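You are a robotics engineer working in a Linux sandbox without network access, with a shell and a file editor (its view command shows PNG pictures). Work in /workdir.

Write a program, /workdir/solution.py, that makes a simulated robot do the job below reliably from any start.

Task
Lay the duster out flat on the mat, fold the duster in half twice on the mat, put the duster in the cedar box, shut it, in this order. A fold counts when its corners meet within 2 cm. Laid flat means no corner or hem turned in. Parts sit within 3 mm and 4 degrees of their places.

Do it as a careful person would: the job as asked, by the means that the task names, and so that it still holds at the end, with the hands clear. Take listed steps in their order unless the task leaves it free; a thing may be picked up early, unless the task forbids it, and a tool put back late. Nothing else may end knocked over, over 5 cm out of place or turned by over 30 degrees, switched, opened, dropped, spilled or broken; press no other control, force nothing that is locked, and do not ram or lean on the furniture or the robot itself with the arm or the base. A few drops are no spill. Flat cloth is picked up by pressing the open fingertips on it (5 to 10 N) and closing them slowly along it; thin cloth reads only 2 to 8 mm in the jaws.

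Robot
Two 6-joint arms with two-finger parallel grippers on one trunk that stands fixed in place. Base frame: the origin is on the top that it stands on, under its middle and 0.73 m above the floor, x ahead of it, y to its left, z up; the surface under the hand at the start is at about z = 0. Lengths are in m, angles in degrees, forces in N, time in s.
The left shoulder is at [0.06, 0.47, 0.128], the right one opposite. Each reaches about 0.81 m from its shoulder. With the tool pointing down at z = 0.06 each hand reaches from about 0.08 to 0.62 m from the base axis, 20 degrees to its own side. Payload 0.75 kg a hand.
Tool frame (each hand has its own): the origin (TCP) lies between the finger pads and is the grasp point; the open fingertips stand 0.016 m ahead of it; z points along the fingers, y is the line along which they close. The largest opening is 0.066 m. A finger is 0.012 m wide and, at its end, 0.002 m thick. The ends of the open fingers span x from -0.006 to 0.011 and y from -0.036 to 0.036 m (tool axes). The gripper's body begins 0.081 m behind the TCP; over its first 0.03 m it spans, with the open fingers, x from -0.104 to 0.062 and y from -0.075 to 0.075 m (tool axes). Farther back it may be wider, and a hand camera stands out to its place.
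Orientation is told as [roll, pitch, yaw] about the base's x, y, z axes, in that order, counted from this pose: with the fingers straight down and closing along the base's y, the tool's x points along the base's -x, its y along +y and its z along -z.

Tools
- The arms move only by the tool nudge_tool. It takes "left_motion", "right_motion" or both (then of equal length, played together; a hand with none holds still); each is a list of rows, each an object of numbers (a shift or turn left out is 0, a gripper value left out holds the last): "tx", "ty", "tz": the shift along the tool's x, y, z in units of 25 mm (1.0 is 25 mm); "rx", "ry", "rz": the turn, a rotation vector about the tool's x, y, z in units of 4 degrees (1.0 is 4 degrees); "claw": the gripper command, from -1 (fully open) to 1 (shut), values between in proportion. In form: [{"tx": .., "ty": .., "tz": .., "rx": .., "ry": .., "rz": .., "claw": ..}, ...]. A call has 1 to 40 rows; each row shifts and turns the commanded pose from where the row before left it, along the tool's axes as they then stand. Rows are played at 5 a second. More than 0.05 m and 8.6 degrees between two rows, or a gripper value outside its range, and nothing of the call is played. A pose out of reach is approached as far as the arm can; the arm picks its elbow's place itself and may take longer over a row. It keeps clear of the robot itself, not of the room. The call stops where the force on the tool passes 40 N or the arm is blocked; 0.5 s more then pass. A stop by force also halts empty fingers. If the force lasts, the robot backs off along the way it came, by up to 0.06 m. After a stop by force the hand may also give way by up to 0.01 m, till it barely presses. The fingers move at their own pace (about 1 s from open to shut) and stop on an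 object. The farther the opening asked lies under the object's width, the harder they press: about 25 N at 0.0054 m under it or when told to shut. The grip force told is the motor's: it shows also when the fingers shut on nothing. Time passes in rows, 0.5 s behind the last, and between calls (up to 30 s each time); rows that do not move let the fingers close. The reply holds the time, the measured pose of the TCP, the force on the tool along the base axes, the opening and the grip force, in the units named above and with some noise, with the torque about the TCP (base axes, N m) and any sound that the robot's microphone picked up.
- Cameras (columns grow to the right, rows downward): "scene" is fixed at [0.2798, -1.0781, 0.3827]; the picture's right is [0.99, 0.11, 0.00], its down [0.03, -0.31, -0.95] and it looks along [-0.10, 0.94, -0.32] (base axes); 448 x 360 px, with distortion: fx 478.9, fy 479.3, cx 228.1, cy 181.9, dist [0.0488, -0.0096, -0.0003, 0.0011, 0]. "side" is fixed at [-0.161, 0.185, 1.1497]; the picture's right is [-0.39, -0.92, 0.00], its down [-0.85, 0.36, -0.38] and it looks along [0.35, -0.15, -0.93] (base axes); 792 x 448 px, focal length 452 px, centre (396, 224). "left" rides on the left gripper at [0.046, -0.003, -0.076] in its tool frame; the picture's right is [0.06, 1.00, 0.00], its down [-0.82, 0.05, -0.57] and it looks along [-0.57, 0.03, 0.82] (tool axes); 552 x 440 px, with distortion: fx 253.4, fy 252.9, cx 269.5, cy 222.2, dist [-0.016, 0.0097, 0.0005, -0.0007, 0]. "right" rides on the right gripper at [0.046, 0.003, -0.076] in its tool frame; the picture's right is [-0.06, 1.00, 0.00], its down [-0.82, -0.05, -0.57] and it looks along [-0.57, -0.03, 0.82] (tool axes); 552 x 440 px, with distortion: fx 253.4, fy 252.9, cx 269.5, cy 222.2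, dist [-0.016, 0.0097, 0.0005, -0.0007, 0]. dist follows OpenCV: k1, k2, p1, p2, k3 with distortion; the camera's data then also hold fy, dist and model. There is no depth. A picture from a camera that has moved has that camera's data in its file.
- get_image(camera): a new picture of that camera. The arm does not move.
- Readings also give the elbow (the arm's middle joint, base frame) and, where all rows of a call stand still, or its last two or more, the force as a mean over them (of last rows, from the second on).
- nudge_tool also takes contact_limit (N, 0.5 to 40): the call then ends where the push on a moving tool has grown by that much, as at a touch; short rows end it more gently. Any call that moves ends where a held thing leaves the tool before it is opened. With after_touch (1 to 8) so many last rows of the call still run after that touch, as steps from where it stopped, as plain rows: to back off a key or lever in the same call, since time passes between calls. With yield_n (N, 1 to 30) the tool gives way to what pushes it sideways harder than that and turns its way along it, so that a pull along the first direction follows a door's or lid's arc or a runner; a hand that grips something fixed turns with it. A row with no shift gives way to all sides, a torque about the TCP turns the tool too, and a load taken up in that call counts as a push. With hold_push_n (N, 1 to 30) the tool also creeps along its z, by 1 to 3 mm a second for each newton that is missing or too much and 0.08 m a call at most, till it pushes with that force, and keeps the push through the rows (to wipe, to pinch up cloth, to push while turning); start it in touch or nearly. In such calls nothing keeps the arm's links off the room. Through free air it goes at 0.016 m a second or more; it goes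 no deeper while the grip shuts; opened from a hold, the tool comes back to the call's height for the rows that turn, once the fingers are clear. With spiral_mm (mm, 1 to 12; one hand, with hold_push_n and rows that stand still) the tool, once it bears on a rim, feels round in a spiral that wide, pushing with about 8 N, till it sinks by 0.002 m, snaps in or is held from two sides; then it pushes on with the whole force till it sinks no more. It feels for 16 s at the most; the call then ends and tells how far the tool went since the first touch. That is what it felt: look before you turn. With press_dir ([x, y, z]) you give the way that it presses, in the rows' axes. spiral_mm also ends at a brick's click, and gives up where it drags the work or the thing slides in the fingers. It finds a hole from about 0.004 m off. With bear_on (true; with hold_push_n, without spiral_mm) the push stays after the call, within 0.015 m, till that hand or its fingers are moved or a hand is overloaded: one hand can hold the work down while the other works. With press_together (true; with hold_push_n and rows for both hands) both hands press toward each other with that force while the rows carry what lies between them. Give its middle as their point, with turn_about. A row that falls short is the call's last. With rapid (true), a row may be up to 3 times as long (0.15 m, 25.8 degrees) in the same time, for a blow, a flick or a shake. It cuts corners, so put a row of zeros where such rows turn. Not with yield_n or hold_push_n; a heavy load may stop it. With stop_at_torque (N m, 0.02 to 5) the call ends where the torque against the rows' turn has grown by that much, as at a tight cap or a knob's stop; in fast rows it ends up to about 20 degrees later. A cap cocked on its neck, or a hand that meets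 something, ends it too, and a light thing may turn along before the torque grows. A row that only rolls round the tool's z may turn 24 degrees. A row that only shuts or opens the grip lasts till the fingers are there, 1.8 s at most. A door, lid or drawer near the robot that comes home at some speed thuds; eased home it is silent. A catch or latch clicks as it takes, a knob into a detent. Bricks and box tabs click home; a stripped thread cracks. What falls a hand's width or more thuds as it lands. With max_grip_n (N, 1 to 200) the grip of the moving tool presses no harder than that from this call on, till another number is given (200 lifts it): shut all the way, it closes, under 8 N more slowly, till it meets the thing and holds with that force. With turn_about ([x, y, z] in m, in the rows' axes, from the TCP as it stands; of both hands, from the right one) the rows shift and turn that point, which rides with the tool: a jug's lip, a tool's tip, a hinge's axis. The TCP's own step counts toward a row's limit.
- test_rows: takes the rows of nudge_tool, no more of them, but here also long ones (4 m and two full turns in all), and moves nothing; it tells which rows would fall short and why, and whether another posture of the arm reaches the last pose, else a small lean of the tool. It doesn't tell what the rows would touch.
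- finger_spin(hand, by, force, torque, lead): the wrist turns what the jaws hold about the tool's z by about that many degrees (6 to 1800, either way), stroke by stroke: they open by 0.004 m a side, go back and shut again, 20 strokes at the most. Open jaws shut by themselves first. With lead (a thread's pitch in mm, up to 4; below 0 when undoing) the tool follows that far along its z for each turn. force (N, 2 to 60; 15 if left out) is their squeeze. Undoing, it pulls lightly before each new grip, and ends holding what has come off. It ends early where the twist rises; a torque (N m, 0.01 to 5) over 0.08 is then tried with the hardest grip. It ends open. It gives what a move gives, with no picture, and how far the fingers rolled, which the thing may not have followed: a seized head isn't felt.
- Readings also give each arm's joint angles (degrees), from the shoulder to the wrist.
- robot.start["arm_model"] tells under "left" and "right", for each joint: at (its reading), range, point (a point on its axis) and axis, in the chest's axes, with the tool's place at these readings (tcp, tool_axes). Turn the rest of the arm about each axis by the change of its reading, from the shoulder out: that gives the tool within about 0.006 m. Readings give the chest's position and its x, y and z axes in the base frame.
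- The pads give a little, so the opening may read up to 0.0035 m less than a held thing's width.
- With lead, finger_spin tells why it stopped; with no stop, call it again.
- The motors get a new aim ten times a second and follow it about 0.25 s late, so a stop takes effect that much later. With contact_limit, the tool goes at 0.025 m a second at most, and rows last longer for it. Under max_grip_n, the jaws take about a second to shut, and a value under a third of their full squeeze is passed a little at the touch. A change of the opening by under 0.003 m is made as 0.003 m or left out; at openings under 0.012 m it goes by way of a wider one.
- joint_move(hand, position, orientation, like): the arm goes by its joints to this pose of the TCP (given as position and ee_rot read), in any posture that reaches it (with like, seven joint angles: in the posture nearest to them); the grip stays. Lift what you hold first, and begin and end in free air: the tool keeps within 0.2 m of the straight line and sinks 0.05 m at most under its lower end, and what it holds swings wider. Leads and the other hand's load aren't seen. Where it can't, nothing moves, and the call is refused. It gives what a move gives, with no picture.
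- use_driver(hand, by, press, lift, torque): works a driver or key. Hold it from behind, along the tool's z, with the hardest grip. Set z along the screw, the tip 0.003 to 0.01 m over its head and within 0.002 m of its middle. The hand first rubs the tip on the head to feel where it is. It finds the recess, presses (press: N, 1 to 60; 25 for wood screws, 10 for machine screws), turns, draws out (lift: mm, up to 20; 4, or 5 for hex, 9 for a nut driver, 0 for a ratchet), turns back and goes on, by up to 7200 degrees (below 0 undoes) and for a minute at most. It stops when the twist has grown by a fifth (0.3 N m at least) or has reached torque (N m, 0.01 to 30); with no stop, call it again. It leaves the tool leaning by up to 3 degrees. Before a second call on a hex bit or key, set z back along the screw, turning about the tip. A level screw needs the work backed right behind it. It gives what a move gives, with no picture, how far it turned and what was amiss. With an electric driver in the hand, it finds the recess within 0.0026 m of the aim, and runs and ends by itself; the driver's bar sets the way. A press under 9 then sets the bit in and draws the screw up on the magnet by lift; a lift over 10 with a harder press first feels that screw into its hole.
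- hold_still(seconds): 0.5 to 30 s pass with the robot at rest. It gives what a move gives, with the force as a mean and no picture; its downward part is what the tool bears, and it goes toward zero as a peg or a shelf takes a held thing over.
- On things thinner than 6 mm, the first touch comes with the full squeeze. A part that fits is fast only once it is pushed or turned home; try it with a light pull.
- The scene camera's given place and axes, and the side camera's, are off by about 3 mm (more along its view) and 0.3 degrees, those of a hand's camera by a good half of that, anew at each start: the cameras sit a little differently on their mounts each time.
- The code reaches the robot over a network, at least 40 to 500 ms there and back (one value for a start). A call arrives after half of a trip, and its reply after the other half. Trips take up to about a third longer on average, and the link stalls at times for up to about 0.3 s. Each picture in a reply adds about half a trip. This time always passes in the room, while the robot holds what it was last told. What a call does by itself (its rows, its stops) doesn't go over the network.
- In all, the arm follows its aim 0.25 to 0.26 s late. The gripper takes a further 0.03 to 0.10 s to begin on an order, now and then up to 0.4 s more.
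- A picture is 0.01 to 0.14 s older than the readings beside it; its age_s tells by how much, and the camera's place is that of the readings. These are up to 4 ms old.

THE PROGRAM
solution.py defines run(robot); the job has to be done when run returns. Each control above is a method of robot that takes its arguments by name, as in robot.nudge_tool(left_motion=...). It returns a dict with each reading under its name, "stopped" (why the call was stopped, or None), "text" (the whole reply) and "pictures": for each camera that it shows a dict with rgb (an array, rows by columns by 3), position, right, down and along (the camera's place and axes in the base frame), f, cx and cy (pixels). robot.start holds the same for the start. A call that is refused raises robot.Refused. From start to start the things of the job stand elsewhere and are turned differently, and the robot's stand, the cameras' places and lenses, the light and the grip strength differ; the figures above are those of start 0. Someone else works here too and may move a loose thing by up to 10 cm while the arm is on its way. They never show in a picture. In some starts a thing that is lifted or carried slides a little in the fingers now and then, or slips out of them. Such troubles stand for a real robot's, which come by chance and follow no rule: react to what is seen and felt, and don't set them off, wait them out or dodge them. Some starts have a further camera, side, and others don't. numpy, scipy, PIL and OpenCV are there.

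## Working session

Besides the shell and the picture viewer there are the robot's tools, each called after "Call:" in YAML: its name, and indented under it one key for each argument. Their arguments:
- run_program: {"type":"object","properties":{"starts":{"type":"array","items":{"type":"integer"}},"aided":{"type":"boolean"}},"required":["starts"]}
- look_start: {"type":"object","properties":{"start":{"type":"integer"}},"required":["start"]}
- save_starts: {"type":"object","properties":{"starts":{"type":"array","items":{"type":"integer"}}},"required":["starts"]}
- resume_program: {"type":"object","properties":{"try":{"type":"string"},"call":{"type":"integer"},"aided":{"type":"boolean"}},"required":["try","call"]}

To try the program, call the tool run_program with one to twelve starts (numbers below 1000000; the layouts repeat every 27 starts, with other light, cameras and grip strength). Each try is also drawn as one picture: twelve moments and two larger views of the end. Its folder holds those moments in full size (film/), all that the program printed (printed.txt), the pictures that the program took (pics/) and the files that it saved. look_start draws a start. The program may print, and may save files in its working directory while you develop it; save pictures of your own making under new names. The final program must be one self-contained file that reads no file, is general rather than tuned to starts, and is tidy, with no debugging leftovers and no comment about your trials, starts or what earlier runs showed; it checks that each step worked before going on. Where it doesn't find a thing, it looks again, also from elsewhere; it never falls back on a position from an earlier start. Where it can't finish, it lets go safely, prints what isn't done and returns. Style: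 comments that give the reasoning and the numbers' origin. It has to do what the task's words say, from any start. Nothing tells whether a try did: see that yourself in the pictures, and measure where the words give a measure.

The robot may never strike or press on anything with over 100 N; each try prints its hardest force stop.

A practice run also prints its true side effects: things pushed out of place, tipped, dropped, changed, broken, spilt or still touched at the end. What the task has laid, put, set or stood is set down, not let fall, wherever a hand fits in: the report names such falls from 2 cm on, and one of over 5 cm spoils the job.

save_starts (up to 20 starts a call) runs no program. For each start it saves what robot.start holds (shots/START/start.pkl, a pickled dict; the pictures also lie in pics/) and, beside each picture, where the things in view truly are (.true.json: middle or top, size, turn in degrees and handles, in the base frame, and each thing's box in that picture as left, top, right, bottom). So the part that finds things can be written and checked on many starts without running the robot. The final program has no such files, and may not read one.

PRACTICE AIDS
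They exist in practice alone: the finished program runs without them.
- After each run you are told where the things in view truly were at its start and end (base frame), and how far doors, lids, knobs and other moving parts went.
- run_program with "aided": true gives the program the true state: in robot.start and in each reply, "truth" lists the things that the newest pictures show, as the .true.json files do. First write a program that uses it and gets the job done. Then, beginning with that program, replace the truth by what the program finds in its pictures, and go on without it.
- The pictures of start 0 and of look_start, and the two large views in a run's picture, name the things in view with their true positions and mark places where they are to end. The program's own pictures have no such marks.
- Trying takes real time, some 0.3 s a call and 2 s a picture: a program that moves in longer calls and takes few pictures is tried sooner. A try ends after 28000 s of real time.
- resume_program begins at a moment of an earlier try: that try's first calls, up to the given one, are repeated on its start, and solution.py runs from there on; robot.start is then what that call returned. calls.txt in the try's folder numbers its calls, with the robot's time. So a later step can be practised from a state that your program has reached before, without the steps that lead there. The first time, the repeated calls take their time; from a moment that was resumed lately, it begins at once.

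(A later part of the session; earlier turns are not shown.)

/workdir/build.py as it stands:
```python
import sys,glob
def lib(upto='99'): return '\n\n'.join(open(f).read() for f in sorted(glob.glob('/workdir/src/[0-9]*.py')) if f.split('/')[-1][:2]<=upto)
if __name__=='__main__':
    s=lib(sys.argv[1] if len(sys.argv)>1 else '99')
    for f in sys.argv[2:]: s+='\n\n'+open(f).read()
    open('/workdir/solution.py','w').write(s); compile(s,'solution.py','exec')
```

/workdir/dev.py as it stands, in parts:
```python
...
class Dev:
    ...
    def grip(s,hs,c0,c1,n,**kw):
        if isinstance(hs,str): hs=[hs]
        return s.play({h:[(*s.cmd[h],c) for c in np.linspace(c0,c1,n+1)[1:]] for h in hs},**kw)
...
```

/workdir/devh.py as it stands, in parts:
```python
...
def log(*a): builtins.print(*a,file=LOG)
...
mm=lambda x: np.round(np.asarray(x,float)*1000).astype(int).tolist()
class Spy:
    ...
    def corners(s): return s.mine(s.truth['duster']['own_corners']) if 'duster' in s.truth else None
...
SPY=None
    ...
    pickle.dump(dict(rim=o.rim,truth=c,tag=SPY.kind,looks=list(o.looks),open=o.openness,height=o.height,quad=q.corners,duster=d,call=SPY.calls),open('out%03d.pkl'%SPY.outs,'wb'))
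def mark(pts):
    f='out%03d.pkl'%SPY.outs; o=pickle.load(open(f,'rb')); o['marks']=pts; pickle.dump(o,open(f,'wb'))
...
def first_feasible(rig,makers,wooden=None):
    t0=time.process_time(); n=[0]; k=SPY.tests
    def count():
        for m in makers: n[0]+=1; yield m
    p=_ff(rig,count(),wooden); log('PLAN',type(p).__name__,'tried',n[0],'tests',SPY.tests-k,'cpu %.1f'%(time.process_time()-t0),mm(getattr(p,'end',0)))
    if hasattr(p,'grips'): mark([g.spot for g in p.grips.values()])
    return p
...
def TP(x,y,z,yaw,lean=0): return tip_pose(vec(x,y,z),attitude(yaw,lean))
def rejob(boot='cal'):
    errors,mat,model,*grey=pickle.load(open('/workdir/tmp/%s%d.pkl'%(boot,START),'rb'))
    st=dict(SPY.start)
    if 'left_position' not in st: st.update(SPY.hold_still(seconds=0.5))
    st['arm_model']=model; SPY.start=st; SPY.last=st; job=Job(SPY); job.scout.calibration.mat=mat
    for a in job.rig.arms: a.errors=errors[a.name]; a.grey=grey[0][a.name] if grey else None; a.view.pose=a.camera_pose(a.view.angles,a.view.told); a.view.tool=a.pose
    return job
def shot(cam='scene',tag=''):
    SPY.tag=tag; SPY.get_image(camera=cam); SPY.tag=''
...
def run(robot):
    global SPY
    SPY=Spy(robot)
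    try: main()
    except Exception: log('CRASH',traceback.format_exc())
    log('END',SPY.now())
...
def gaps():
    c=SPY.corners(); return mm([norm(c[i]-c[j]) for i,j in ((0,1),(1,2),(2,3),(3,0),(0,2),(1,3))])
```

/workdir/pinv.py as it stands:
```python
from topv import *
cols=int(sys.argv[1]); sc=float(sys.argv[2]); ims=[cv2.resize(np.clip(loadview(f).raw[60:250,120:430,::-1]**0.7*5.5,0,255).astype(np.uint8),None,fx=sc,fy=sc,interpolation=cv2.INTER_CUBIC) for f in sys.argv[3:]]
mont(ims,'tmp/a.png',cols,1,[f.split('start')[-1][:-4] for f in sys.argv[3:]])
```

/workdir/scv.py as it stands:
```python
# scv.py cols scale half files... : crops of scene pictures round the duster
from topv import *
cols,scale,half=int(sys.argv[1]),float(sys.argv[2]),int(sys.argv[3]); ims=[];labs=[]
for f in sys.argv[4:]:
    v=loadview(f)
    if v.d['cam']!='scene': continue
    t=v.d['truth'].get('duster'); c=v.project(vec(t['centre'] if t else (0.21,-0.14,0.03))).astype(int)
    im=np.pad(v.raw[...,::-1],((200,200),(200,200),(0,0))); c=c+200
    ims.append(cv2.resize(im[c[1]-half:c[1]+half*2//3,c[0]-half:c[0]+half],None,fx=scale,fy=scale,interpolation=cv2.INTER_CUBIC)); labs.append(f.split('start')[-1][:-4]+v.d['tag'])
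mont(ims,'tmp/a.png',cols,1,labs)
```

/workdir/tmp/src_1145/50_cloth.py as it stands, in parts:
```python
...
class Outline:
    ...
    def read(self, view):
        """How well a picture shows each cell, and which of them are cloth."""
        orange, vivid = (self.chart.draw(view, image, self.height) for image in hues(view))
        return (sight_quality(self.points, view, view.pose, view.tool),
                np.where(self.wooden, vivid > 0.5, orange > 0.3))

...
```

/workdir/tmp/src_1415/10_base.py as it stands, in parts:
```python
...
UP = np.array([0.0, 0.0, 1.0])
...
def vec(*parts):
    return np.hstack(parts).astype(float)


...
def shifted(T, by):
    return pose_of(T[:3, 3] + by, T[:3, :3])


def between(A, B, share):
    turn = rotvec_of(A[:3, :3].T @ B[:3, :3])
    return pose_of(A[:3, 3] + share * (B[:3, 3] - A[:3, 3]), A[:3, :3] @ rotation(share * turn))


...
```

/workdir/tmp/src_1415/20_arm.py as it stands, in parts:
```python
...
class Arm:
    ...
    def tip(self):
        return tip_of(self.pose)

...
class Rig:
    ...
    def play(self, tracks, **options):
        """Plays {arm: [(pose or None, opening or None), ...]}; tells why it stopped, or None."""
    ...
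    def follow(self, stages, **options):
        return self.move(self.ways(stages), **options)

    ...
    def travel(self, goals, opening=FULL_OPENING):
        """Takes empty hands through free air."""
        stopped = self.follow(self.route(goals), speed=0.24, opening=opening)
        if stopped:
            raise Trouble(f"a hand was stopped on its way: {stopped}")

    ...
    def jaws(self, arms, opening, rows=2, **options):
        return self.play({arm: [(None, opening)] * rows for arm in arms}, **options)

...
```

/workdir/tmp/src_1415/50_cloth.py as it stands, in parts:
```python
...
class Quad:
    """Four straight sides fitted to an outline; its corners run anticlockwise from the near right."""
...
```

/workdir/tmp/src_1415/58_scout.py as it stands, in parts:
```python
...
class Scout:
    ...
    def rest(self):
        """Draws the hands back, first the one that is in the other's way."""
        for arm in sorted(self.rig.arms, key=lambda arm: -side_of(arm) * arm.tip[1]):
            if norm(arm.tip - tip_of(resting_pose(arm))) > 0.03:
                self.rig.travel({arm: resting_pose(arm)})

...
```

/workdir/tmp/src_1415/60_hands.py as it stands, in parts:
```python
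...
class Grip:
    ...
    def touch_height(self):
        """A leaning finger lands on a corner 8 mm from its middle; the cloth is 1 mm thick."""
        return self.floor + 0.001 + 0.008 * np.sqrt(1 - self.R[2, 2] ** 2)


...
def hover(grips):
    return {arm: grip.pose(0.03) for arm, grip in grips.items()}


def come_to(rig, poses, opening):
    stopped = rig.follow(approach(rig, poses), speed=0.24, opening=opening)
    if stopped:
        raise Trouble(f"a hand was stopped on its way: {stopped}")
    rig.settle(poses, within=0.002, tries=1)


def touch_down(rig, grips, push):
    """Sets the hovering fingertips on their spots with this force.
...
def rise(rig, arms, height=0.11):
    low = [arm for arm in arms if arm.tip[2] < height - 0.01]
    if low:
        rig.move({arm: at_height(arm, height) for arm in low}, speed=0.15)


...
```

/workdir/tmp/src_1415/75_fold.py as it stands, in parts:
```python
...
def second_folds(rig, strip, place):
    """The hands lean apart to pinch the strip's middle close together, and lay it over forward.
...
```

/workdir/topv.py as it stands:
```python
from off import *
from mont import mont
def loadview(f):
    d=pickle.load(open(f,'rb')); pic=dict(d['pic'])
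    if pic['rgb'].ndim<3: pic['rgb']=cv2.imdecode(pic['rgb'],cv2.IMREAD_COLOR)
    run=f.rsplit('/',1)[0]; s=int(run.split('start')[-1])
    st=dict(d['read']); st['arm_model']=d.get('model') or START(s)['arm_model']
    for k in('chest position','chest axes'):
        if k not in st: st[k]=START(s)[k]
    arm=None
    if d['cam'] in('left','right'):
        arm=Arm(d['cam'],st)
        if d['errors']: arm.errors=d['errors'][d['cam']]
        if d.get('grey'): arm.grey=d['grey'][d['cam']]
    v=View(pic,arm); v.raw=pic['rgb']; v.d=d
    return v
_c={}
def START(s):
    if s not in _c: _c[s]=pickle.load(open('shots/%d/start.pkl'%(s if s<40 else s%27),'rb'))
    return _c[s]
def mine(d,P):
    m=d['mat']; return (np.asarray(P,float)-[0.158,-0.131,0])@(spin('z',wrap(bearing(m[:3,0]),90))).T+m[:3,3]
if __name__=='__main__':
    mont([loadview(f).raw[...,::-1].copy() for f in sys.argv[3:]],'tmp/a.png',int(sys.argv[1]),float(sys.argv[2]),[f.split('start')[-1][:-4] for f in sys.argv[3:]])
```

View /workdir/tmp/a.png

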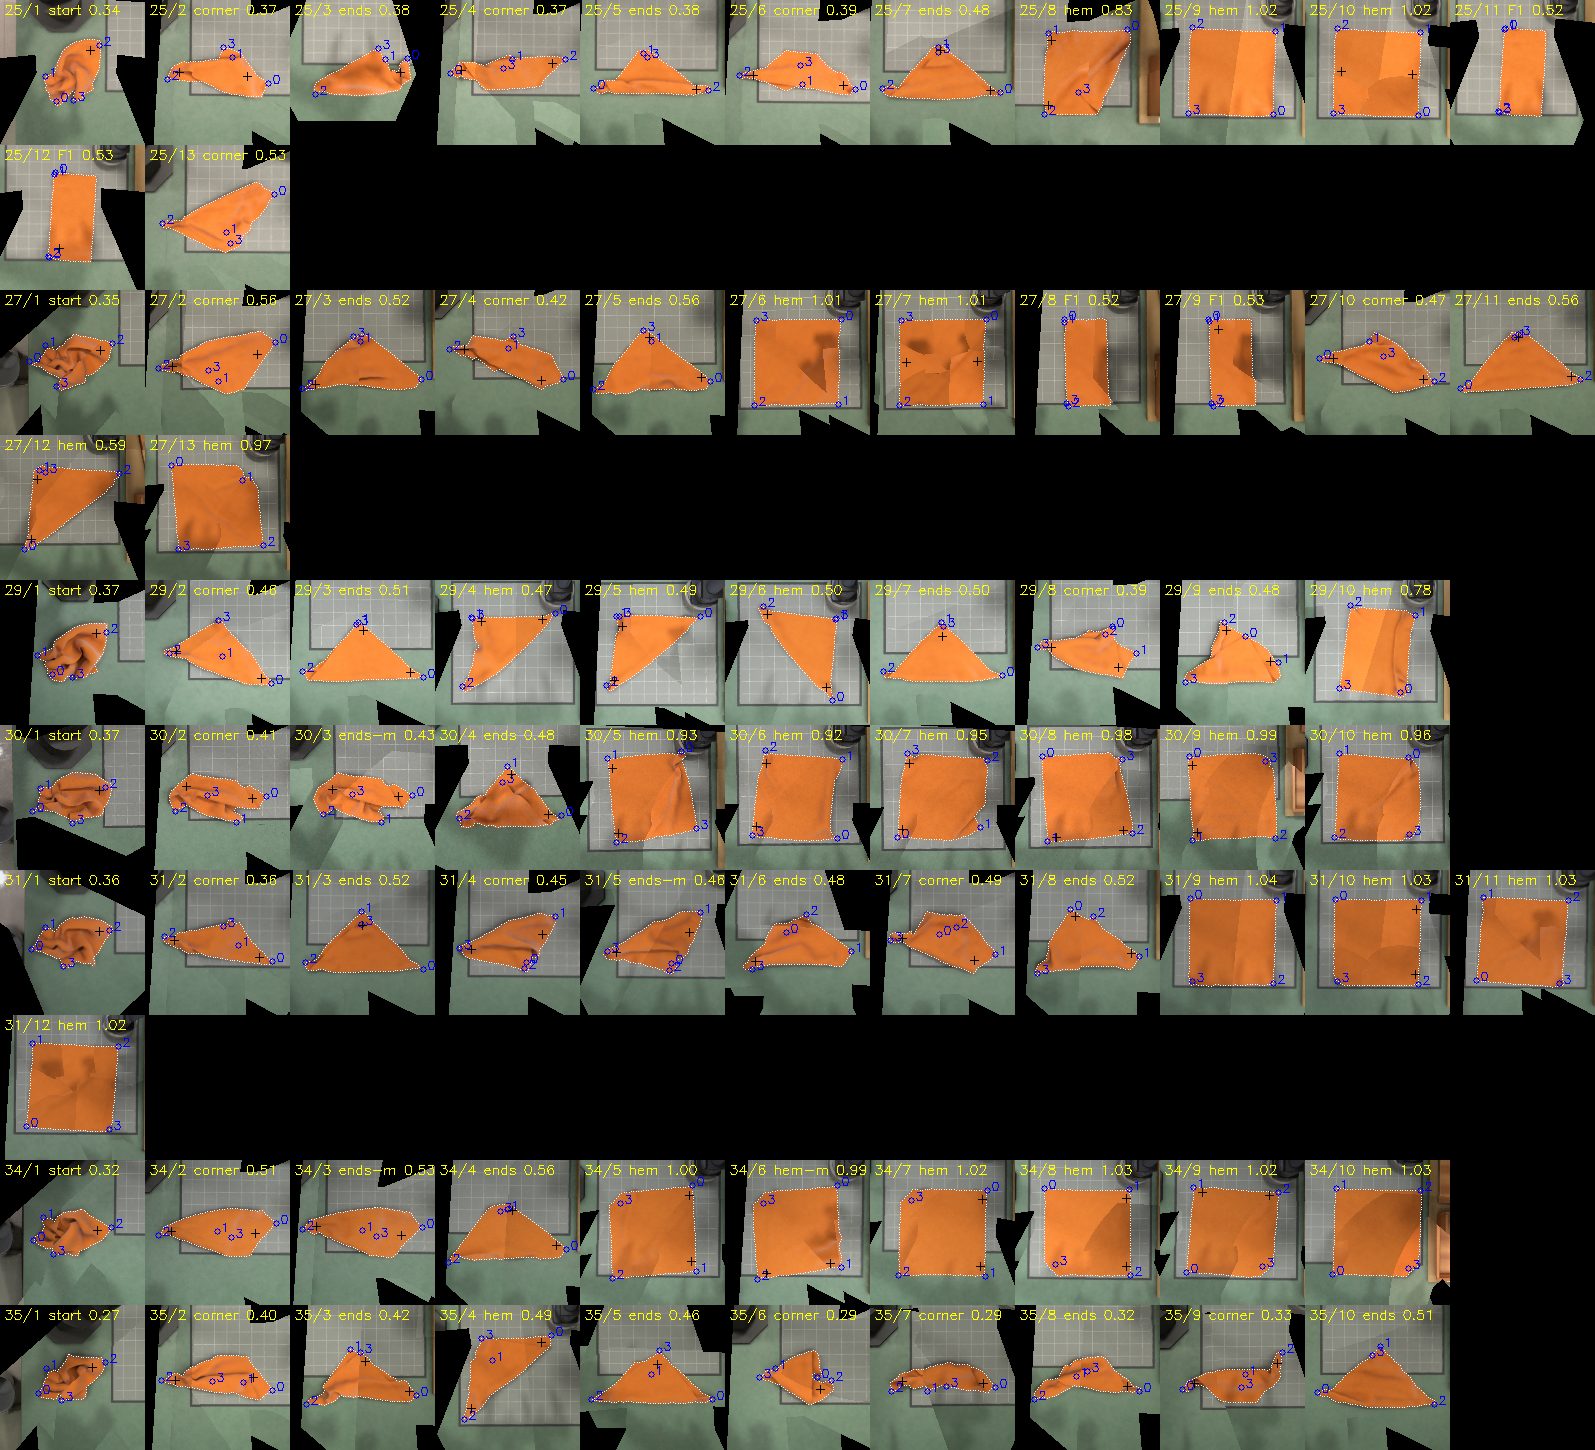

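```bash
cd /workdir; cat > tmp/f2h.py <<'E'
def loadquad(run,n):
    o=pickle.load(open('/workdir/runs/%s/out%03d.pkl'%(run,n),'rb')); q=Quad.__new__(Quad); q.corners=o['quad']; q.middle=q.corners.mean(0); return q
C0=[None]
def state(tag,cam='scene'):
    shot(cam,tag); c=SPY.corners()
    if C0[0] is None: C0[0]=c
    c0=C0[0]; o=np.lexsort((c0[:,2].round(3),(c0[:,0]>c0[:,0].mean())))
    rig=SPY.job.rig
    log('STATE',tag,SPY.now(),'w',mm([a.width*10 for a in rig.arms]),'moved',mm((c-c0)[o]),'gaps',gaps())
def close_jaws(rig,grips,bite,to=0.0):
    aims = {arm: arm.aim for arm in grips}
    for _ in range(5):
        now = min(bite, max(arm.width for arm in grips))
        openings = vec(np.linspace(now, to, 2 + int((now-to) / 0.005))[1:], to, to)
        closed = (bite - np.maximum(openings - 0.003, 0.003)) / 2
        if not rig.play({arm: [(shifted(aims[arm], vec(grip.slide, 0) * way), opening) for way, opening in zip(closed, openings)] for arm, grip in grips.items()}): break
def finish(job,plan):
    rig=job.rig
    rig.follow(plan.up,speed=0.12); state('hung'); rig.follow(plan.down,speed=0.12); state('laid')
    rig.jaws(rig.arms,0.03,rows=4); rise(rig,rig.arms); state('free')
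E
cat > exp.py <<'E'
exec(open('/workdir/tmp/f2h.py').read())
def main():
    job=rejob(); rig=job.rig; L,R=rig.arms; SPY.kind='x'
    q=loadquad('060_start32',6); job.scout.rest(); state('start')
    plan=first_feasible(rig,second_folds(rig,q,job.place),job.scout.wooden)
    g=plan.grips
    come_to(rig,hover(g),0.064)
    touch_down(rig,{L:g[L]},7); close_jaws(rig,{L:g[L]},0.064); state('left','right')
    touch_down(rig,{R:g[R]},7); close_jaws(rig,{R:g[R]},0.064,0.044); state('r44','right'); close_jaws(rig,{R:g[R]},0.064,0.024); state('r24','right'); close_jaws(rig,{R:g[R]},0.064); state('right','right')
    finish(job,plan)
E
python3 build.py 99 devh.py exp.py
```

```text
(no output)
```

Call:
resume_program:
  try: "060_start32"
  call: 145
  aided: true

```text
start 32: the program ran to its end; ended at 271 s after 5 calls; force stops 0; side effects: none; picture: runs/061_start32/film.png
truly, at the start (base frame, m): duster middle [0.269, -0.467, 0.017], its own corners [[0.33, -0.558, 0.006], [0.255, -0.539, 0.025], [0.195, -0.348, 0.003], [0.332, -0.5, 0.007]], 30% lying open; mat top [0.158, -0.131, 0.0], turned 90.0 degrees; duster box top [0.288, 0.204, 0.017], turned -180.0 degrees; cedar lid middle [0.063, 0.204, 0.027], turned -90.0 degrees; cedar box middle [0.288, 0.204, 0.035], turned -90.0 degrees; cedar box job board middle [0.183, 0.204, 0.006], turned -90.0 degrees
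truly, at the end (base frame, m): duster middle [0.216, -0.115, 0.003], its own corners [[0.075, -0.173, 0.003], [0.081, -0.171, 0.001], [0.351, -0.186, 0.001], [0.343, -0.188, 0.003]], 52% lying open; mat top [0.158, -0.131, 0.0], turned 90.0 degrees; duster box top [0.288, 0.204, 0.017], turned -180.0 degrees; cedar lid middle [0.063, 0.204, 0.027], turned -90.0 degrees; cedar box middle [0.288, 0.204, 0.035], turned -90.0 degrees; cedar box job board middle [0.183, 0.204, 0.006], turned -90.0 degrees
```

```bash
cd /workdir; grep -E "STATE|CRASH|Error" runs/061*/log.txt; ls runs/061*
```

```text
STATE start t270 #4 w [660, 657] moved [[0, 0, 0], [0, 0, 0], [0, 0, 0], [0, 0, 0]] gaps [7, 270, 8, 268, 276, 263]
CRASH Traceback (most recent call last):
FileNotFoundError: [Errno 2] No such file or directory: 'out000.pkl'
calls.txt
film
film.png
log.txt
look001.pkl
look002.pkl
look003.pkl
pics
printed.txt
solution.py
```

```bash
cd /workdir; sed -i "s/^def mark(pts):/def mark(pts):\n    if not SPY.outs: return/" devh.py; python3 build.py 99 devh.py exp.py
```

```text
(no output)
```

Call:
resume_program:
  try: "060_start32"
  call: 145
  aided: true

```text
start 32: the program ran to its end; ended at 330 s after 33 calls; force stops 0; side effects: none; picture: runs/062_start32/film.png
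truly, at the start (base frame, m): duster middle [0.269, -0.467, 0.017], its own corners [[0.33, -0.558, 0.006], [0.255, -0.539, 0.025], [0.195, -0.348, 0.003], [0.332, -0.5, 0.007]], 30% lying open; mat top [0.158, -0.131, 0.0], turned 90.0 degrees; duster box top [0.288, 0.204, 0.017], turned -180.0 degrees; cedar lid middle [0.063, 0.204, 0.027], turned -90.0 degrees; cedar box middle [0.288, 0.204, 0.035], turned -90.0 degrees; cedar box job board middle [0.183, 0.204, 0.006], turned -90.0 degrees
truly, at the end (base frame, m): duster middle [0.269, -0.11, 0.008], its own corners [[0.194, -0.175, 0.002], [0.196, -0.17, 0.001], [0.191, -0.148, 0.001], [0.231, -0.173, 0.001]], 26% lying open; mat top [0.158, -0.131, 0.0], turned 90.0 degrees; duster box top [0.288, 0.204, 0.017], turned -180.0 degrees; cedar lid middle [0.063, 0.204, 0.027], turned -90.0 degrees; cedar box middle [0.288, 0.204, 0.035], turned -90.0 degrees; cedar box job board middle [0.183, 0.204, 0.006], turned -90.0 degrees
```

```bash
cd /workdir; grep -E "STATE|CRASH|Error" runs/062*/log.txt; ls runs/062*; python3 pinv.py 4 1.25 runs/062*/look00[4-7].pkl
```

```text
STATE start t270 #4 w [660, 657] moved [[0, 0, 0], [0, 0, 0], [0, 0, 0], [0, 0, 0]] gaps [7, 270, 8, 268, 276, 263]
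STATE left t296 #15 w [39, 657] moved [[12, 18, 0], [14, 21, 1], [-1, 28, 0], [-1, 27, 1]] gaps [5, 257, 9, 253, 261, 249]
STATE r44 t307 #21 w [39, 429] moved [[23, 8, 0], [24, 10, 1], [-9, 22, 0], [-10, 22, 1]] gaps [6, 238, 10, 234, 243, 229]
STATE r24 t311 #24 w [39, 222] moved [[34, -2, 0], [34, -1, 1], [-13, 12, 0], [-18, 11, 0]] gaps [7, 223, 13, 216, 229, 210]
STATE right t317 #26 w [39, 33] moved [[39, -6, 0], [41, -7, 1], [-20, 4, 0], [-30, 1, 1]] gaps [6, 211, 19, 197, 215, 193]
STATE hung t321 #28 w [39, 33] moved [[42, -1, 45], [43, -4, 48], [-208, 30, 28], [-192, 16, 45]] gaps [9, 30, 26, 33, 39, 28]
STATE laid t324 #30 w [39, 33] moved [[120, -2, 0], [125, -6, 0], [-158, 38, 0], [-112, 17, -2]] gaps [6, 24, 44, 32, 30, 30]
STATE free t330 #33 w [300, 303] moved [[115, 0, 0], [119, -3, -1], [-160, 39, 0], [-112, 16, -2]] gaps [5, 23, 47, 37, 27, 35]
calls.txt
film
film.png
log.txt
look001.pkl
look002.pkl
look003.pkl
look004.pkl
look005.pkl
look006.pkl
look007.pkl
look008.pkl
look009.pkl
look010.pkl
pics
printed.txt
solution.py
```

View /workdir/tmp/a.png

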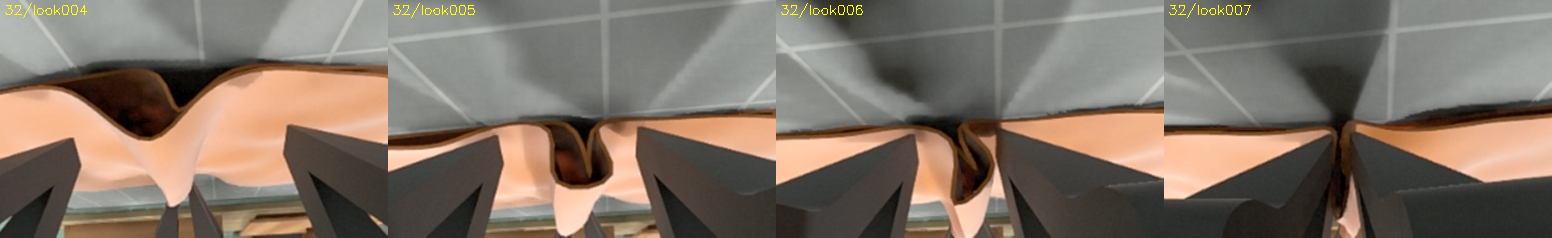

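```bash
cd /workdir; cat >> tmp/f2h.py <<'E'
def touch(rig, grips, push):
    def sink(shifts, shares):
        rig.play({arm: [(shifted(arm.aim, shift * share), None) for share in shares] + [(None, None)] * 3 for arm, shift in shifts.items()})
    sink({arm: UP * (grip.floor + 0.014 - arm.tip[2]) for arm, grip in grips.items()}, (0.4, 0.8, 1.0))
    idle = {arm: arm.force[2] for arm in grips}
    sink({arm: vec(0.8 * (grip.spot - arm.tip[:2]), grip.touch_height() - 0.001 - arm.tip[2]) for arm, grip in grips.items()}, (0.6, 1.0))
    for _ in range(6):
        missing = {arm: (push[arm] if isinstance(push,dict) else push) - arm.force[2] + idle[arm] for arm in grips}
        if max(missing.values()) < 2: break
        sink({arm: -UP * min(lack / 2000, 0.005) for arm, lack in missing.items() if lack >= 2}, (0.5,1.0,))
E
cat > exp.py <<'E'
exec(open('/workdir/tmp/f2h.py').read())
def main():
    job=rejob(); rig=job.rig; L,R=rig.arms; SPY.kind='x'
    q=loadquad('060_start32',6); job.scout.rest(); state('start')
    plan=first_feasible(rig,second_folds(rig,q,job.place),job.scout.wooden)
    g=plan.grips
    come_to(rig,hover(g),0.064)
    touch(rig,g,{L:7,R:19}); state('down','right')
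    close_jaws(rig,g,0.064,0.044); state('r44','right'); close_jaws(rig,g,0.064,0.024); state('r24','right'); close_jaws(rig,g,0.064); state('right','right')
    finish(job,plan)
E
python3 build.py 99 devh.py exp.py
```

```text
(no output)
```

Call:
resume_program:
  try: "060_start32"
  call: 145
  aided: true

```text
start 32: the program ran to its end; ended at 309 s after 28 calls; force stops 0; side effects: none; picture: runs/063_start32/film.png
truly, at the start (base frame, m): duster middle [0.269, -0.467, 0.017], its own corners [[0.33, -0.558, 0.006], [0.255, -0.539, 0.025], [0.195, -0.348, 0.003], [0.332, -0.5, 0.007]], 30% lying open; mat top [0.158, -0.131, 0.0], turned 90.0 degrees; duster box top [0.288, 0.204, 0.017], turned -180.0 degrees; cedar lid middle [0.063, 0.204, 0.027], turned -90.0 degrees; cedar box middle [0.288, 0.204, 0.035], turned -90.0 degrees; cedar box job board middle [0.183, 0.204, 0.006], turned -90.0 degrees
truly, at the end (base frame, m): duster middle [0.265, -0.109, 0.009], its own corners [[0.182, -0.161, 0.003], [0.186, -0.147, 0.002], [0.193, -0.162, 0.001], [0.223, -0.177, 0.001]], 25% lying open; mat top [0.158, -0.131, 0.0], turned 90.0 degrees; duster box top [0.288, 0.204, 0.017], turned -180.0 degrees; cedar lid middle [0.063, 0.204, 0.027], turned -90.0 degrees; cedar box middle [0.288, 0.204, 0.035], turned -90.0 degrees; cedar box job board middle [0.183, 0.204, 0.006], turned -90.0 degrees
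```

```bash
cd /workdir; grep -E "STATE|CRASH|Error| r " runs/063*/log.txt | cut -c1-200;  python3 pinv.py 4 1.25 runs/063*/look00[4-7].pkl
```

```text
 #3 t269.9 r 8 [0.2705, -0.2622, 0.2151] [3.0, -0.6, 54.6] F [7.2, 6.4, 3.3] w 0.0657 0.0   
STATE start t270 #4 w [660, 657] moved [[0, 0, 0], [0, 0, 0], [0, 0, 0], [0, 0, 0]] gaps [7, 270, 8, 268, 276, 263]
 #6 t274.4 r 13 [0.2155, -0.1701, 0.0527] [-4.2, -47.2, 91.2] F [0.7, 1.0, 3.2] w 0.0657 0.1   
 #7 t275.6 r 2 [0.2147, -0.1762, 0.0441] [-3.4, -46.2, 90.1] F [0.3, 0.8, 4.7] w 0.0657 0.1   
 #8 t277.6 r 6 [0.2169, -0.1775, 0.0288] [-3.8, -45.8, 90.1] F [0.39, 1.6, 4.26] w 0.0657 0.1   
 #9 t279.4 r 5 [0.2185, -0.1757, 0.0229] [-4.1, -46.5, 89.6] F [-0.21, 0.66, 7.74] w 0.063 0.1   
 #10 t281.2 r 5 [0.2194, -0.1738, 0.0229] [-4.3, -47.2, 89.9] F [-5.07, -6.09, 19.16] w 0.063 0.4   
 #11 t283.0 r 5 [0.2198, -0.173, 0.0226] [-4.4, -47.6, 90.0] F [-5.03, -5.46, 21.09] w 0.063 0.1   
 #12 t284.8 r 5 [0.2201, -0.1725, 0.0226] [-4.4, -47.7, 89.9] F [-6.97, -8.07, 24.03] w 0.063 0.2   
STATE down t285 #13 w [630, 630] moved [[2, 0, 0], [2, 0, 0], [-1, 0, 0], [-1, 0, 0]] gaps [7, 267, 8, 265, 273, 260]
 #14 t287.5 r 6 [0.2198, -0.1702, 0.0227] [-4.6, -48.3, 90.2] F [-5.81, -3.78, 21.4] w 0.0444 1.9   
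STATE r44 t288 #15 w [441, 444] moved [[11, 1, 0], [10, 2, 0], [-9, 0, 0], [-9, 1, 1]] gaps [7, 251, 9, 250, 257, 243]
 #16 t290.4 r 7 [0.2203, -0.1691, 0.0232] [-4.4, -48.3, 89.9] F [-2.96, -1.75, 19.23] w 0.0231 0.8  STOP stopped in row 6 (right hand): the held thing left the tool; the commanded pose is now the meas
 #17 t291.9 r 3 [0.2206, -0.171, 0.0226] [-5.5, -48.2, 91.5] F [2.31, 9.78, 14.18] w 0.0231 1.3   
STATE r24 t292 #18 w [228, 231] moved [[23, 1, 0], [22, 1, 0], [-17, 3, 0], [-20, 4, 1]] gaps [8, 230, 11, 226, 237, 219]
 #19 t294.1 r 7 [0.2211, -0.1729, 0.0232] [-5.3, -48.0, 91.0] F [0.75, 7.23, 14.95] w 0.0141 0.1  STOP stopped in row 2 (right hand): the held thing left the tool; the commanded pose is now the measur
 #20 t296.3 r 5 [0.2228, -0.1737, 0.0226] [-5.5, -48.0, 90.8] F [0.06, 4.59, 16.94] w 0.0036 33.5   
STATE right t296 #21 w [33, 36] moved [[22, 6, 0], [22, 7, 1], [-16, 5, 0], [-27, 4, 1]] gaps [7, 233, 19, 220, 238, 214]
 #22 t299.9 r 12 [0.1339, -0.1774, 0.1677] [-2.2, -46.0, 94.3] F [4.4, 10.5, 0.9] w 0.0036 32.7   
STATE hung t300 #23 w [33, 36] moved [[49, 9, 27], [15, 1, 38], [-212, 14, 25], [-198, 7, 50]] gaps [43, 15, 29, 57, 51, 35]
 #24 t303.5 r 11 [0.3114, -0.1733, 0.035] [-4.8, -47.5, 95.4] F [-5.1, -0.9, 10.2] w 0.0036 32.5   
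STATE laid t304 #25 w [33, 36] moved [[107, 22, 1], [109, 11, 1], [-157, 25, 0], [-118, 12, -2]] gaps [14, 15, 34, 44, 10, 47]
 #26 t306.4 r 4 [0.314, -0.1776, 0.0294] [-4.4, -46.6, 94.9] F [-3.03, -0.49, 3.46] w 0.0297 0.0   
 #27 t308.3 r 5 [0.3101, -0.1798, 0.1181] [-2.2, -46.1, 93.7] F [1.6, 1.9, -6.9] w 0.0297 0.0   
STATE free t308 #28 w [303, 297] moved [[105, 23, 1], [107, 11, 0], [-158, 25, 0], [-120, 12, -2]] gaps [15, 17, 34, 44, 11, 48]
```

View /workdir/tmp/a.png

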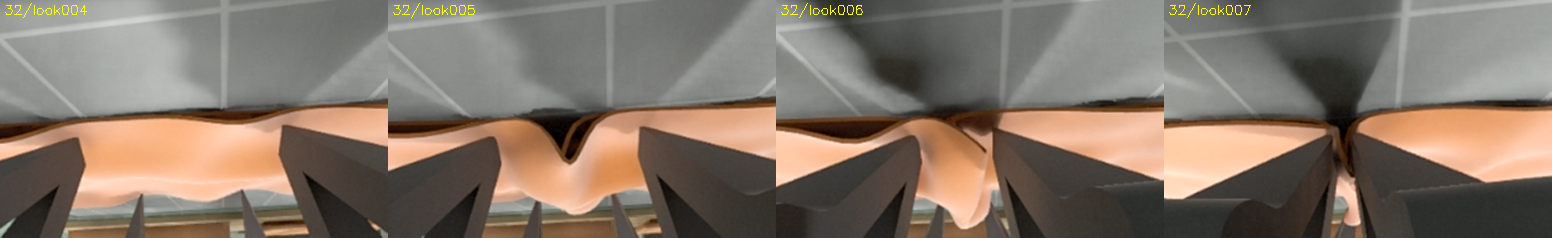

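```bash
cd /workdir; cat >> tmp/f2h.py <<'E'
def unload(rig,arms,up=0.002):
    rig.play({a:[(between(a.aim,shifted(a.pose,UP*up),s),None) for s in (0.5,1,1,1)] for a in arms})
E
cat > exp.py <<'E'
exec(open('/workdir/tmp/f2h.py').read())
def main():
    job=rejob(); rig=job.rig; L,R=rig.arms; SPY.kind='x'
    q=loadquad('060_start32',6); job.scout.rest(); state('start')
    plan=first_feasible(rig,second_folds(rig,q,job.place),job.scout.wooden)
    g=plan.grips
    come_to(rig,hover(g),0.064)
    touch(rig,g,{L:7,R:15}); state('down','right')
    close_jaws(rig,g,0.064,0.028); state('r28','right'); unload(rig,[R],0.003); state('unl','right'); close_jaws(rig,g,0.064); state('right','right')
    finish(job,plan)
E
python3 build.py 99 devh.py exp.py
```

```text
(no output)
```

Call:
resume_program:
  try: "060_start32"
  call: 145
  aided: true

```text
start 32: the program ran to its end; ended at 308 s after 26 calls; force stops 0; side effects: none; picture: runs/064_start32/film.png
truly, at the start (base frame, m): duster middle [0.269, -0.467, 0.017], its own corners [[0.33, -0.558, 0.006], [0.255, -0.539, 0.025], [0.195, -0.348, 0.003], [0.332, -0.5, 0.007]], 30% lying open; mat top [0.158, -0.131, 0.0], turned 90.0 degrees; duster box top [0.288, 0.204, 0.017], turned -180.0 degrees; cedar lid middle [0.063, 0.204, 0.027], turned -90.0 degrees; cedar box middle [0.288, 0.204, 0.035], turned -90.0 degrees; cedar box job board middle [0.183, 0.204, 0.006], turned -90.0 degrees
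truly, at the end (base frame, m): duster middle [0.257, -0.114, 0.006], its own corners [[0.183, -0.17, 0.006], [0.18, -0.168, 0.002], [0.181, -0.177, 0.001], [0.236, -0.189, 0.001]], 27% lying open; mat top [0.158, -0.131, 0.0], turned 90.0 degrees; duster box top [0.288, 0.204, 0.017], turned -180.0 degrees; cedar lid middle [0.063, 0.204, 0.027], turned -90.0 degrees; cedar box middle [0.288, 0.204, 0.035], turned -90.0 degrees; cedar box job board middle [0.183, 0.204, 0.006], turned -90.0 degrees
```

```bash
cd /workdir; grep -E "STATE|CRASH|Error| r " runs/064*/log.txt | cut -c1-200;  python3 pinv.py 4 1.25 runs/064*/look00[4-7].pkl; cp tmp/a.png tmp/b.png; python3 scv.py 3 3 80 runs/064*/look0{08,09,10}.pkl; python3 -c "
import cv2,numpy as np
a=cv2.imread('tmp/a.png');b=cv2.imread('tmp/b.png');w=max(a.shape[1],b.shape[1])
cv2.imwrite('tmp/a.png',np.vstack([np.pad(x,((0,0),(0,w-x.shape[1]),(0,0))) for x in (b,a)]))"
```

```text
 #3 t270.0 r 8 [0.27, -0.2616, 0.2152] [3.0, -0.3, 54.6] F [7.1, 6.6, 3.8] w 0.0657 0.0   
STATE start t270 #4 w [660, 657] moved [[0, 0, 0], [0, 0, 0], [0, 0, 0], [0, 0, 0]] gaps [7, 270, 8, 268, 276, 263]
 #6 t274.4 r 13 [0.2165, -0.1705, 0.0529] [-4.3, -47.1, 91.2] F [1.3, 0.4, 3.1] w 0.0657 0.1   
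 #7 t275.6 r 2 [0.2148, -0.176, 0.0439] [-3.6, -46.1, 90.1] F [0.8, 0.2, 4.6] w 0.0657 0.1   
 #8 t277.7 r 6 [0.2154, -0.1766, 0.0284] [-3.8, -45.9, 90.2] F [0.14, 1.67, 4.66] w 0.0657 0.1   
 #9 t279.5 r 5 [0.2182, -0.1758, 0.023] [-4.2, -46.6, 90.1] F [-0.36, 0.03, 9.39] w 0.063 0.1   
 #10 t281.3 r 5 [0.2195, -0.1737, 0.023] [-4.4, -47.5, 89.9] F [-3.26, -4.61, 17.64] w 0.063 0.1   
 #11 t283.1 r 5 [0.2196, -0.1734, 0.023] [-4.3, -47.7, 89.9] F [-6.0, -4.86, 18.06] w 0.063 0.1   
STATE down t283 #12 w [630, 630] moved [[3, -1, 0], [2, 0, 0], [0, 0, 0], [-1, 0, 0]] gaps [7, 267, 9, 265, 274, 259]
 #13 t288.0 r 10 [0.2197, -0.1725, 0.0228] [-4.5, -47.8, 90.4] F [-3.72, -1.89, 15.28] w 0.0276 2.1   
STATE r28 t288 #14 w [273, 276] moved [[23, -4, 0], [22, -4, 0], [-16, 2, 0], [-16, 3, 1]] gaps [8, 231, 9, 230, 238, 223]
 #15 t290.1 r 4 [0.2179, -0.1682, 0.0244] [-3.6, -48.2, 89.4] F [-1.29, -3.91, -0.22] w 0.0267 0.1   
STATE unl t290 #16 w [273, 267] moved [[21, -1, 0], [19, -1, 0], [-17, 2, 0], [-17, 3, 1]] gaps [8, 232, 9, 232, 240, 224]
 #17 t293.7 r 8 [0.2186, -0.1663, 0.026] [-4.2, -48.4, 90.2] F [-0.85, -2.9, -1.08] w 0.0057 3.1  STOP stopped in row 5 (left hand): the held thing left the tool; the commanded pose is now the measure
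 #18 t295.4 r 4 [0.2194, -0.1694, 0.0253] [-3.9, -48.0, 90.0] F [5.23, 6.75, 0.03] w 0.0042 29.9   
STATE right t295 #19 w [27, 42] moved [[14, 18, 0], [17, 19, 1], [-20, 1, 0], [-38, 1, 1]] gaps [4, 238, 26, 216, 241, 213]
 #20 t299.1 r 12 [0.1331, -0.1758, 0.1697] [-2.0, -46.0, 94.1] F [3.6, 13.7, -0.9] w 0.0042 30.1   
STATE hung t299 #21 w [27, 42] moved [[37, -3, 27], [39, -3, 31], [-219, 1, 24], [-199, -3, 51]] gaps [7, 19, 32, 39, 23, 41]
 #22 t302.7 r 11 [0.3077, -0.1752, 0.0304] [-3.5, -46.5, 94.7] F [-5.6, 0.4, 3.8] w 0.0042 29.9   
STATE laid t303 #23 w [27, 42] moved [[99, 2, 1], [107, 2, 4], [-170, 10, 0], [-107, 0, -2]] gaps [6, 9, 56, 58, 9, 60]
 #24 t305.4 r 4 [0.3121, -0.1794, 0.0291] [-3.5, -46.3, 94.1] F [-6.27, -2.27, 2.73] w 0.0303 0.0   
 #25 t307.3 r 5 [0.3099, -0.1794, 0.1192] [-1.9, -46.0, 93.5] F [0.2, 1.7, -8.2] w 0.0303 0.1   
STATE free t307 #26 w [297, 303] moved [[99, 2, 1], [108, 2, 3], [-170, 10, 0], [-107, 0, -2]] gaps [5, 9, 56, 57, 9, 60]
```

View /workdir/tmp/a.png

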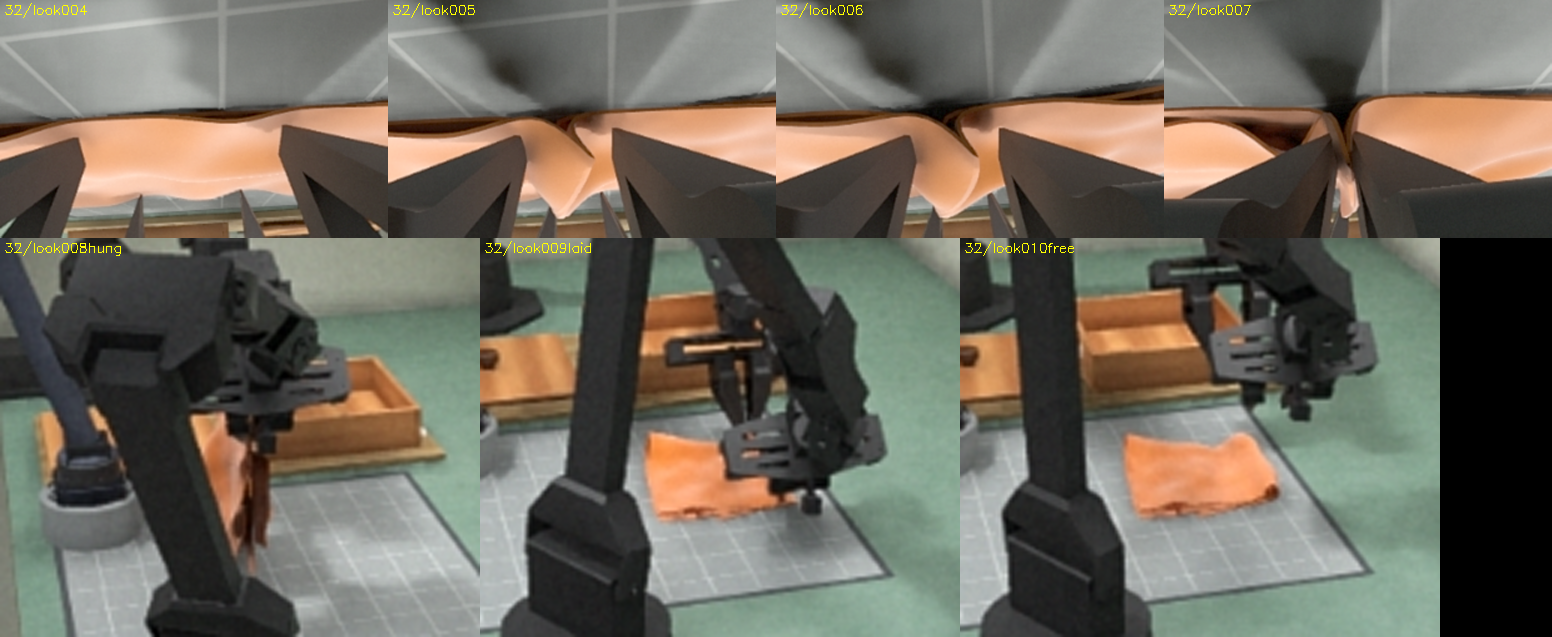

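```bash
cd /workdir; cat > exp.py <<'E'
exec(open('/workdir/tmp/f2h.py').read())
def main():
    job=rejob(); rig=job.rig; L,R=rig.arms; SPY.kind='x'
    q=loadquad('060_start32',6); job.scout.rest(); state('start')
    plan=first_feasible(rig,second_folds(rig,q,job.place),job.scout.wooden)
    g=plan.grips
    come_to(rig,hover(g),0.064)
    touch(rig,g,{L:13,R:15})
    close_jaws(rig,g,0.064,0.026); state('r26','left'); unload(rig,[L,R],0.003); state('unl','left'); close_jaws(rig,g,0.064); state('shut','left'); shot('right')
    finish(job,plan)
E
python3 build.py 99 devh.py exp.py; cat > tmp/two.sh <<'E'
# two.sh run  : hand pictures over scene crops
cd /workdir; python3 - $1 <<'P'
import sys,glob,pickle,subprocess,cv2,numpy as np
fs=sorted(glob.glob('runs/%s*/look*.pkl'%sys.argv[1]))[3:]
cam=[pickle.load(open(f,'rb'))['cam'] for f in fs]; out=[]
h=[f for f,c in zip(fs,cam) if c in('left','right')]; s=[f for f,c in zip(fs,cam) if c=='scene']
if h: subprocess.run(['python3','pinv.py','4','1.25']+h); out.append(cv2.imread('tmp/a.png'))
if s: subprocess.run(['python3','scv.py','4','2.5','78']+s); out.append(cv2.imread('tmp/a.png'))
w=max(x.shape[1] for x in out); cv2.imwrite('tmp/a.png',np.vstack([np.pad(x,((0,0),(0,w-x.shape[1]),(0,0))) for x in out]))
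P
grep -E "STATE|CRASH|Error" runs/$1*/log.txt | cut -c1-200; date
E
```

```text
(no output)
```

Call:
resume_program:
  try: "060_start32"
  call: 145
  aided: true

```text
start 32: the program ran to its end; ended at 314 s after 28 calls; force stops 0; side effects: none; picture: runs/065_start32/film.png
truly, at the start (base frame, m): duster middle [0.269, -0.467, 0.017], its own corners [[0.33, -0.558, 0.006], [0.255, -0.539, 0.025], [0.195, -0.348, 0.003], [0.332, -0.5, 0.007]], 30% lying open; mat top [0.158, -0.131, 0.0], turned 90.0 degrees; duster box top [0.288, 0.204, 0.017], turned -180.0 degrees; cedar lid middle [0.063, 0.204, 0.027], turned -90.0 degrees; cedar box middle [0.288, 0.204, 0.035], turned -90.0 degrees; cedar box job board middle [0.183, 0.204, 0.006], turned -90.0 degrees
truly, at the end (base frame, m): duster middle [0.278, -0.105, 0.01], its own corners [[0.199, -0.176, 0.002], [0.202, -0.171, 0.001], [0.207, -0.133, 0.001], [0.238, -0.15, 0.001]], 27% lying open; mat top [0.158, -0.131, 0.0], turned 90.0 degrees; duster box top [0.288, 0.204, 0.017], turned -180.0 degrees; cedar lid middle [0.063, 0.204, 0.027], turned -90.0 degrees; cedar box middle [0.288, 0.204, 0.035], turned -90.0 degrees; cedar box job board middle [0.183, 0.204, 0.006], turned -90.0 degrees
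```

```bash
cd /workdir; sh tmp/two.sh 065
```

```text
STATE start t270 #4 w [660, 657] moved [[0, 0, 0], [0, 0, 0], [0, 0, 0], [0, 0, 0]] gaps [7, 270, 8, 268, 276, 263]
STATE r26 t292 #16 w [255, 258] moved [[24, -6, 0], [23, -6, 0], [-17, 1, 0], [-16, 2, 1]] gaps [8, 229, 8, 229, 236, 222]
STATE unl t294 #18 w [252, 246] moved [[24, -6, 0], [23, -5, 0], [-17, 1, 0], [-16, 3, 0]] gaps [7, 229, 7, 229, 236, 222]
STATE shut t297 #20 w [33, 36] moved [[28, 1, 0], [31, 1, 1], [-15, 7, 0], [-18, 8, 1]] gaps [5, 227, 11, 219, 230, 216]
STATE hung t302 #23 w [33, 33] moved [[46, -9, 45], [49, -13, 47], [-220, 55, 26], [-191, 36, 43]] gaps [8, 51, 35, 43, 58, 37]
STATE laid t305 #25 w [33, 33] moved [[122, -3, 0], [125, -6, 0], [-143, 53, 0], [-104, 38, -2]] gaps [6, 39, 35, 47, 45, 42]
STATE free t314 #28 w [303, 303] moved [[121, -1, 0], [124, -4, -1], [-144, 54, 0], [-105, 39, -2]] gaps [6, 38, 35, 47, 44, 42]
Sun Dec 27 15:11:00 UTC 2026
```

View /workdir/tmp/a.png

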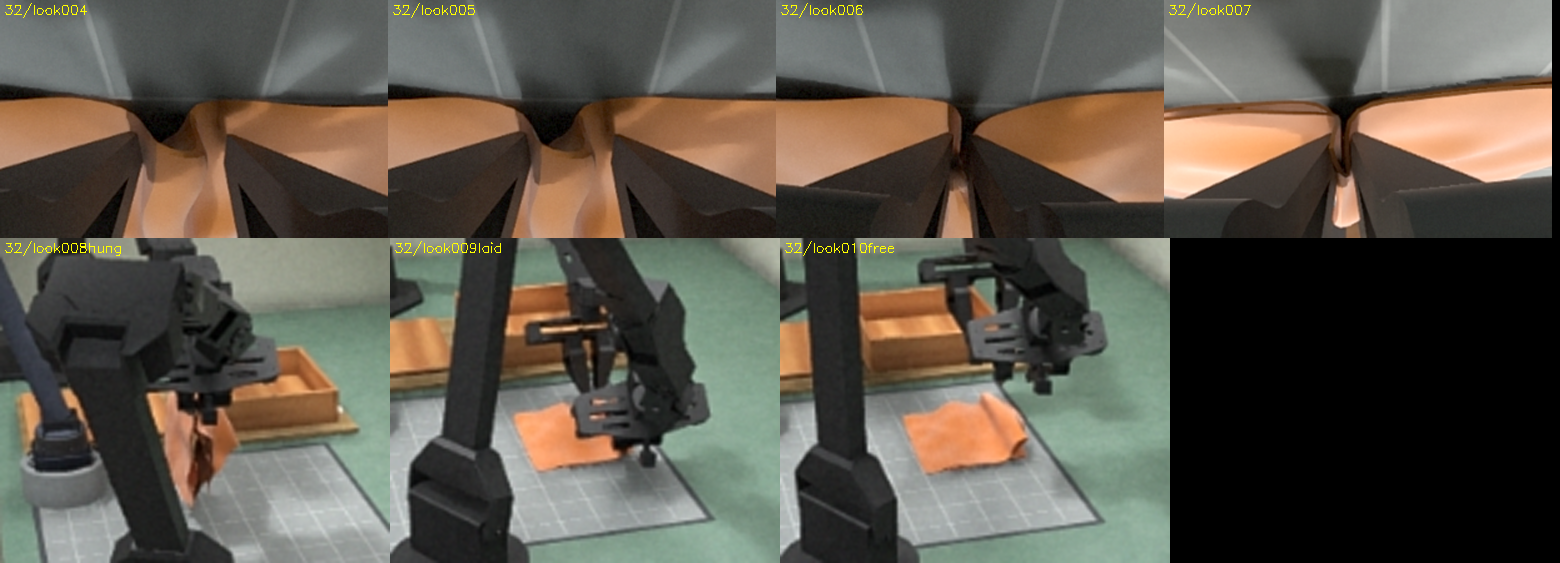

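```bash
cd /workdir; cat >> tmp/f2h.py <<'E'
def edge_views(job,xs=(0.21,0.29),y=None):
    rig=job.rig; c=SPY.corners(); y=c[:,1].min() if y is None else y
    for x in xs:
        rig.travel({rig.right:TP(x,y-0.02,0.03,90,40)}); shot('right','edge')
E
cat > exp.py <<'E'
exec(open('/workdir/tmp/f2h.py').read())
def main():
    job=rejob(); rig=job.rig; L,R=rig.arms; SPY.kind='x'
    q=loadquad('060_start32',6); job.scout.rest(); state('start')
    plan=first_feasible(rig,second_folds(rig,q,job.place),job.scout.wooden)
    g=plan.grips
    come_to(rig,hover(g),0.064)
    touch(rig,g,{L:13,R:15})
    close_jaws(rig,g,0.064,0.026); unload(rig,[R],0.002); close_jaws(rig,{R:g[R]},0.064); state('rshut','right'); close_jaws(rig,{L:g[L]},0.064); state('shut','left')
    rig.follow(plan.up,speed=0.12); state('hung')
    for i,s in enumerate(plan.down): rig.follow([s],speed=0.12); state('d%d'%i); log('STATE',mm(R.tip))
    rig.jaws(rig.arms,0.03,rows=4); rise(rig,rig.arms); state('free')
    edge_views(job)
E
python3 build.py 99 devh.py exp.py
```

```text
(no output)
```

Call:
resume_program:
  try: "060_start32"
  call: 145
  aided: true

```text
start 32: the program ran to its end; ended at 333 s after 42 calls; force stops 0; side effects: none; picture: runs/066_start32/film.png
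truly, at the start (base frame, m): duster middle [0.269, -0.467, 0.017], its own corners [[0.33, -0.558, 0.006], [0.255, -0.539, 0.025], [0.195, -0.348, 0.003], [0.332, -0.5, 0.007]], 30% lying open; mat top [0.158, -0.131, 0.0], turned 90.0 degrees; duster box top [0.288, 0.204, 0.017], turned -180.0 degrees; cedar lid middle [0.063, 0.204, 0.027], turned -90.0 degrees; cedar box middle [0.288, 0.204, 0.035], turned -90.0 degrees; cedar box job board middle [0.183, 0.204, 0.006], turned -90.0 degrees
truly, at the end (base frame, m): duster middle [0.265, -0.113, 0.007], its own corners [[0.203, -0.182, 0.006], [0.203, -0.182, 0.001], [0.194, -0.173, 0.001], [0.25, -0.162, 0.001]], 25% lying open; mat top [0.158, -0.131, 0.0], turned 90.0 degrees; duster box top [0.288, 0.204, 0.017], turned -180.0 degrees; cedar lid middle [0.063, 0.204, 0.027], turned -90.0 degrees; cedar box middle [0.288, 0.204, 0.035], turned -90.0 degrees; cedar box job board middle [0.183, 0.204, 0.006], turned -90.0 degrees
```

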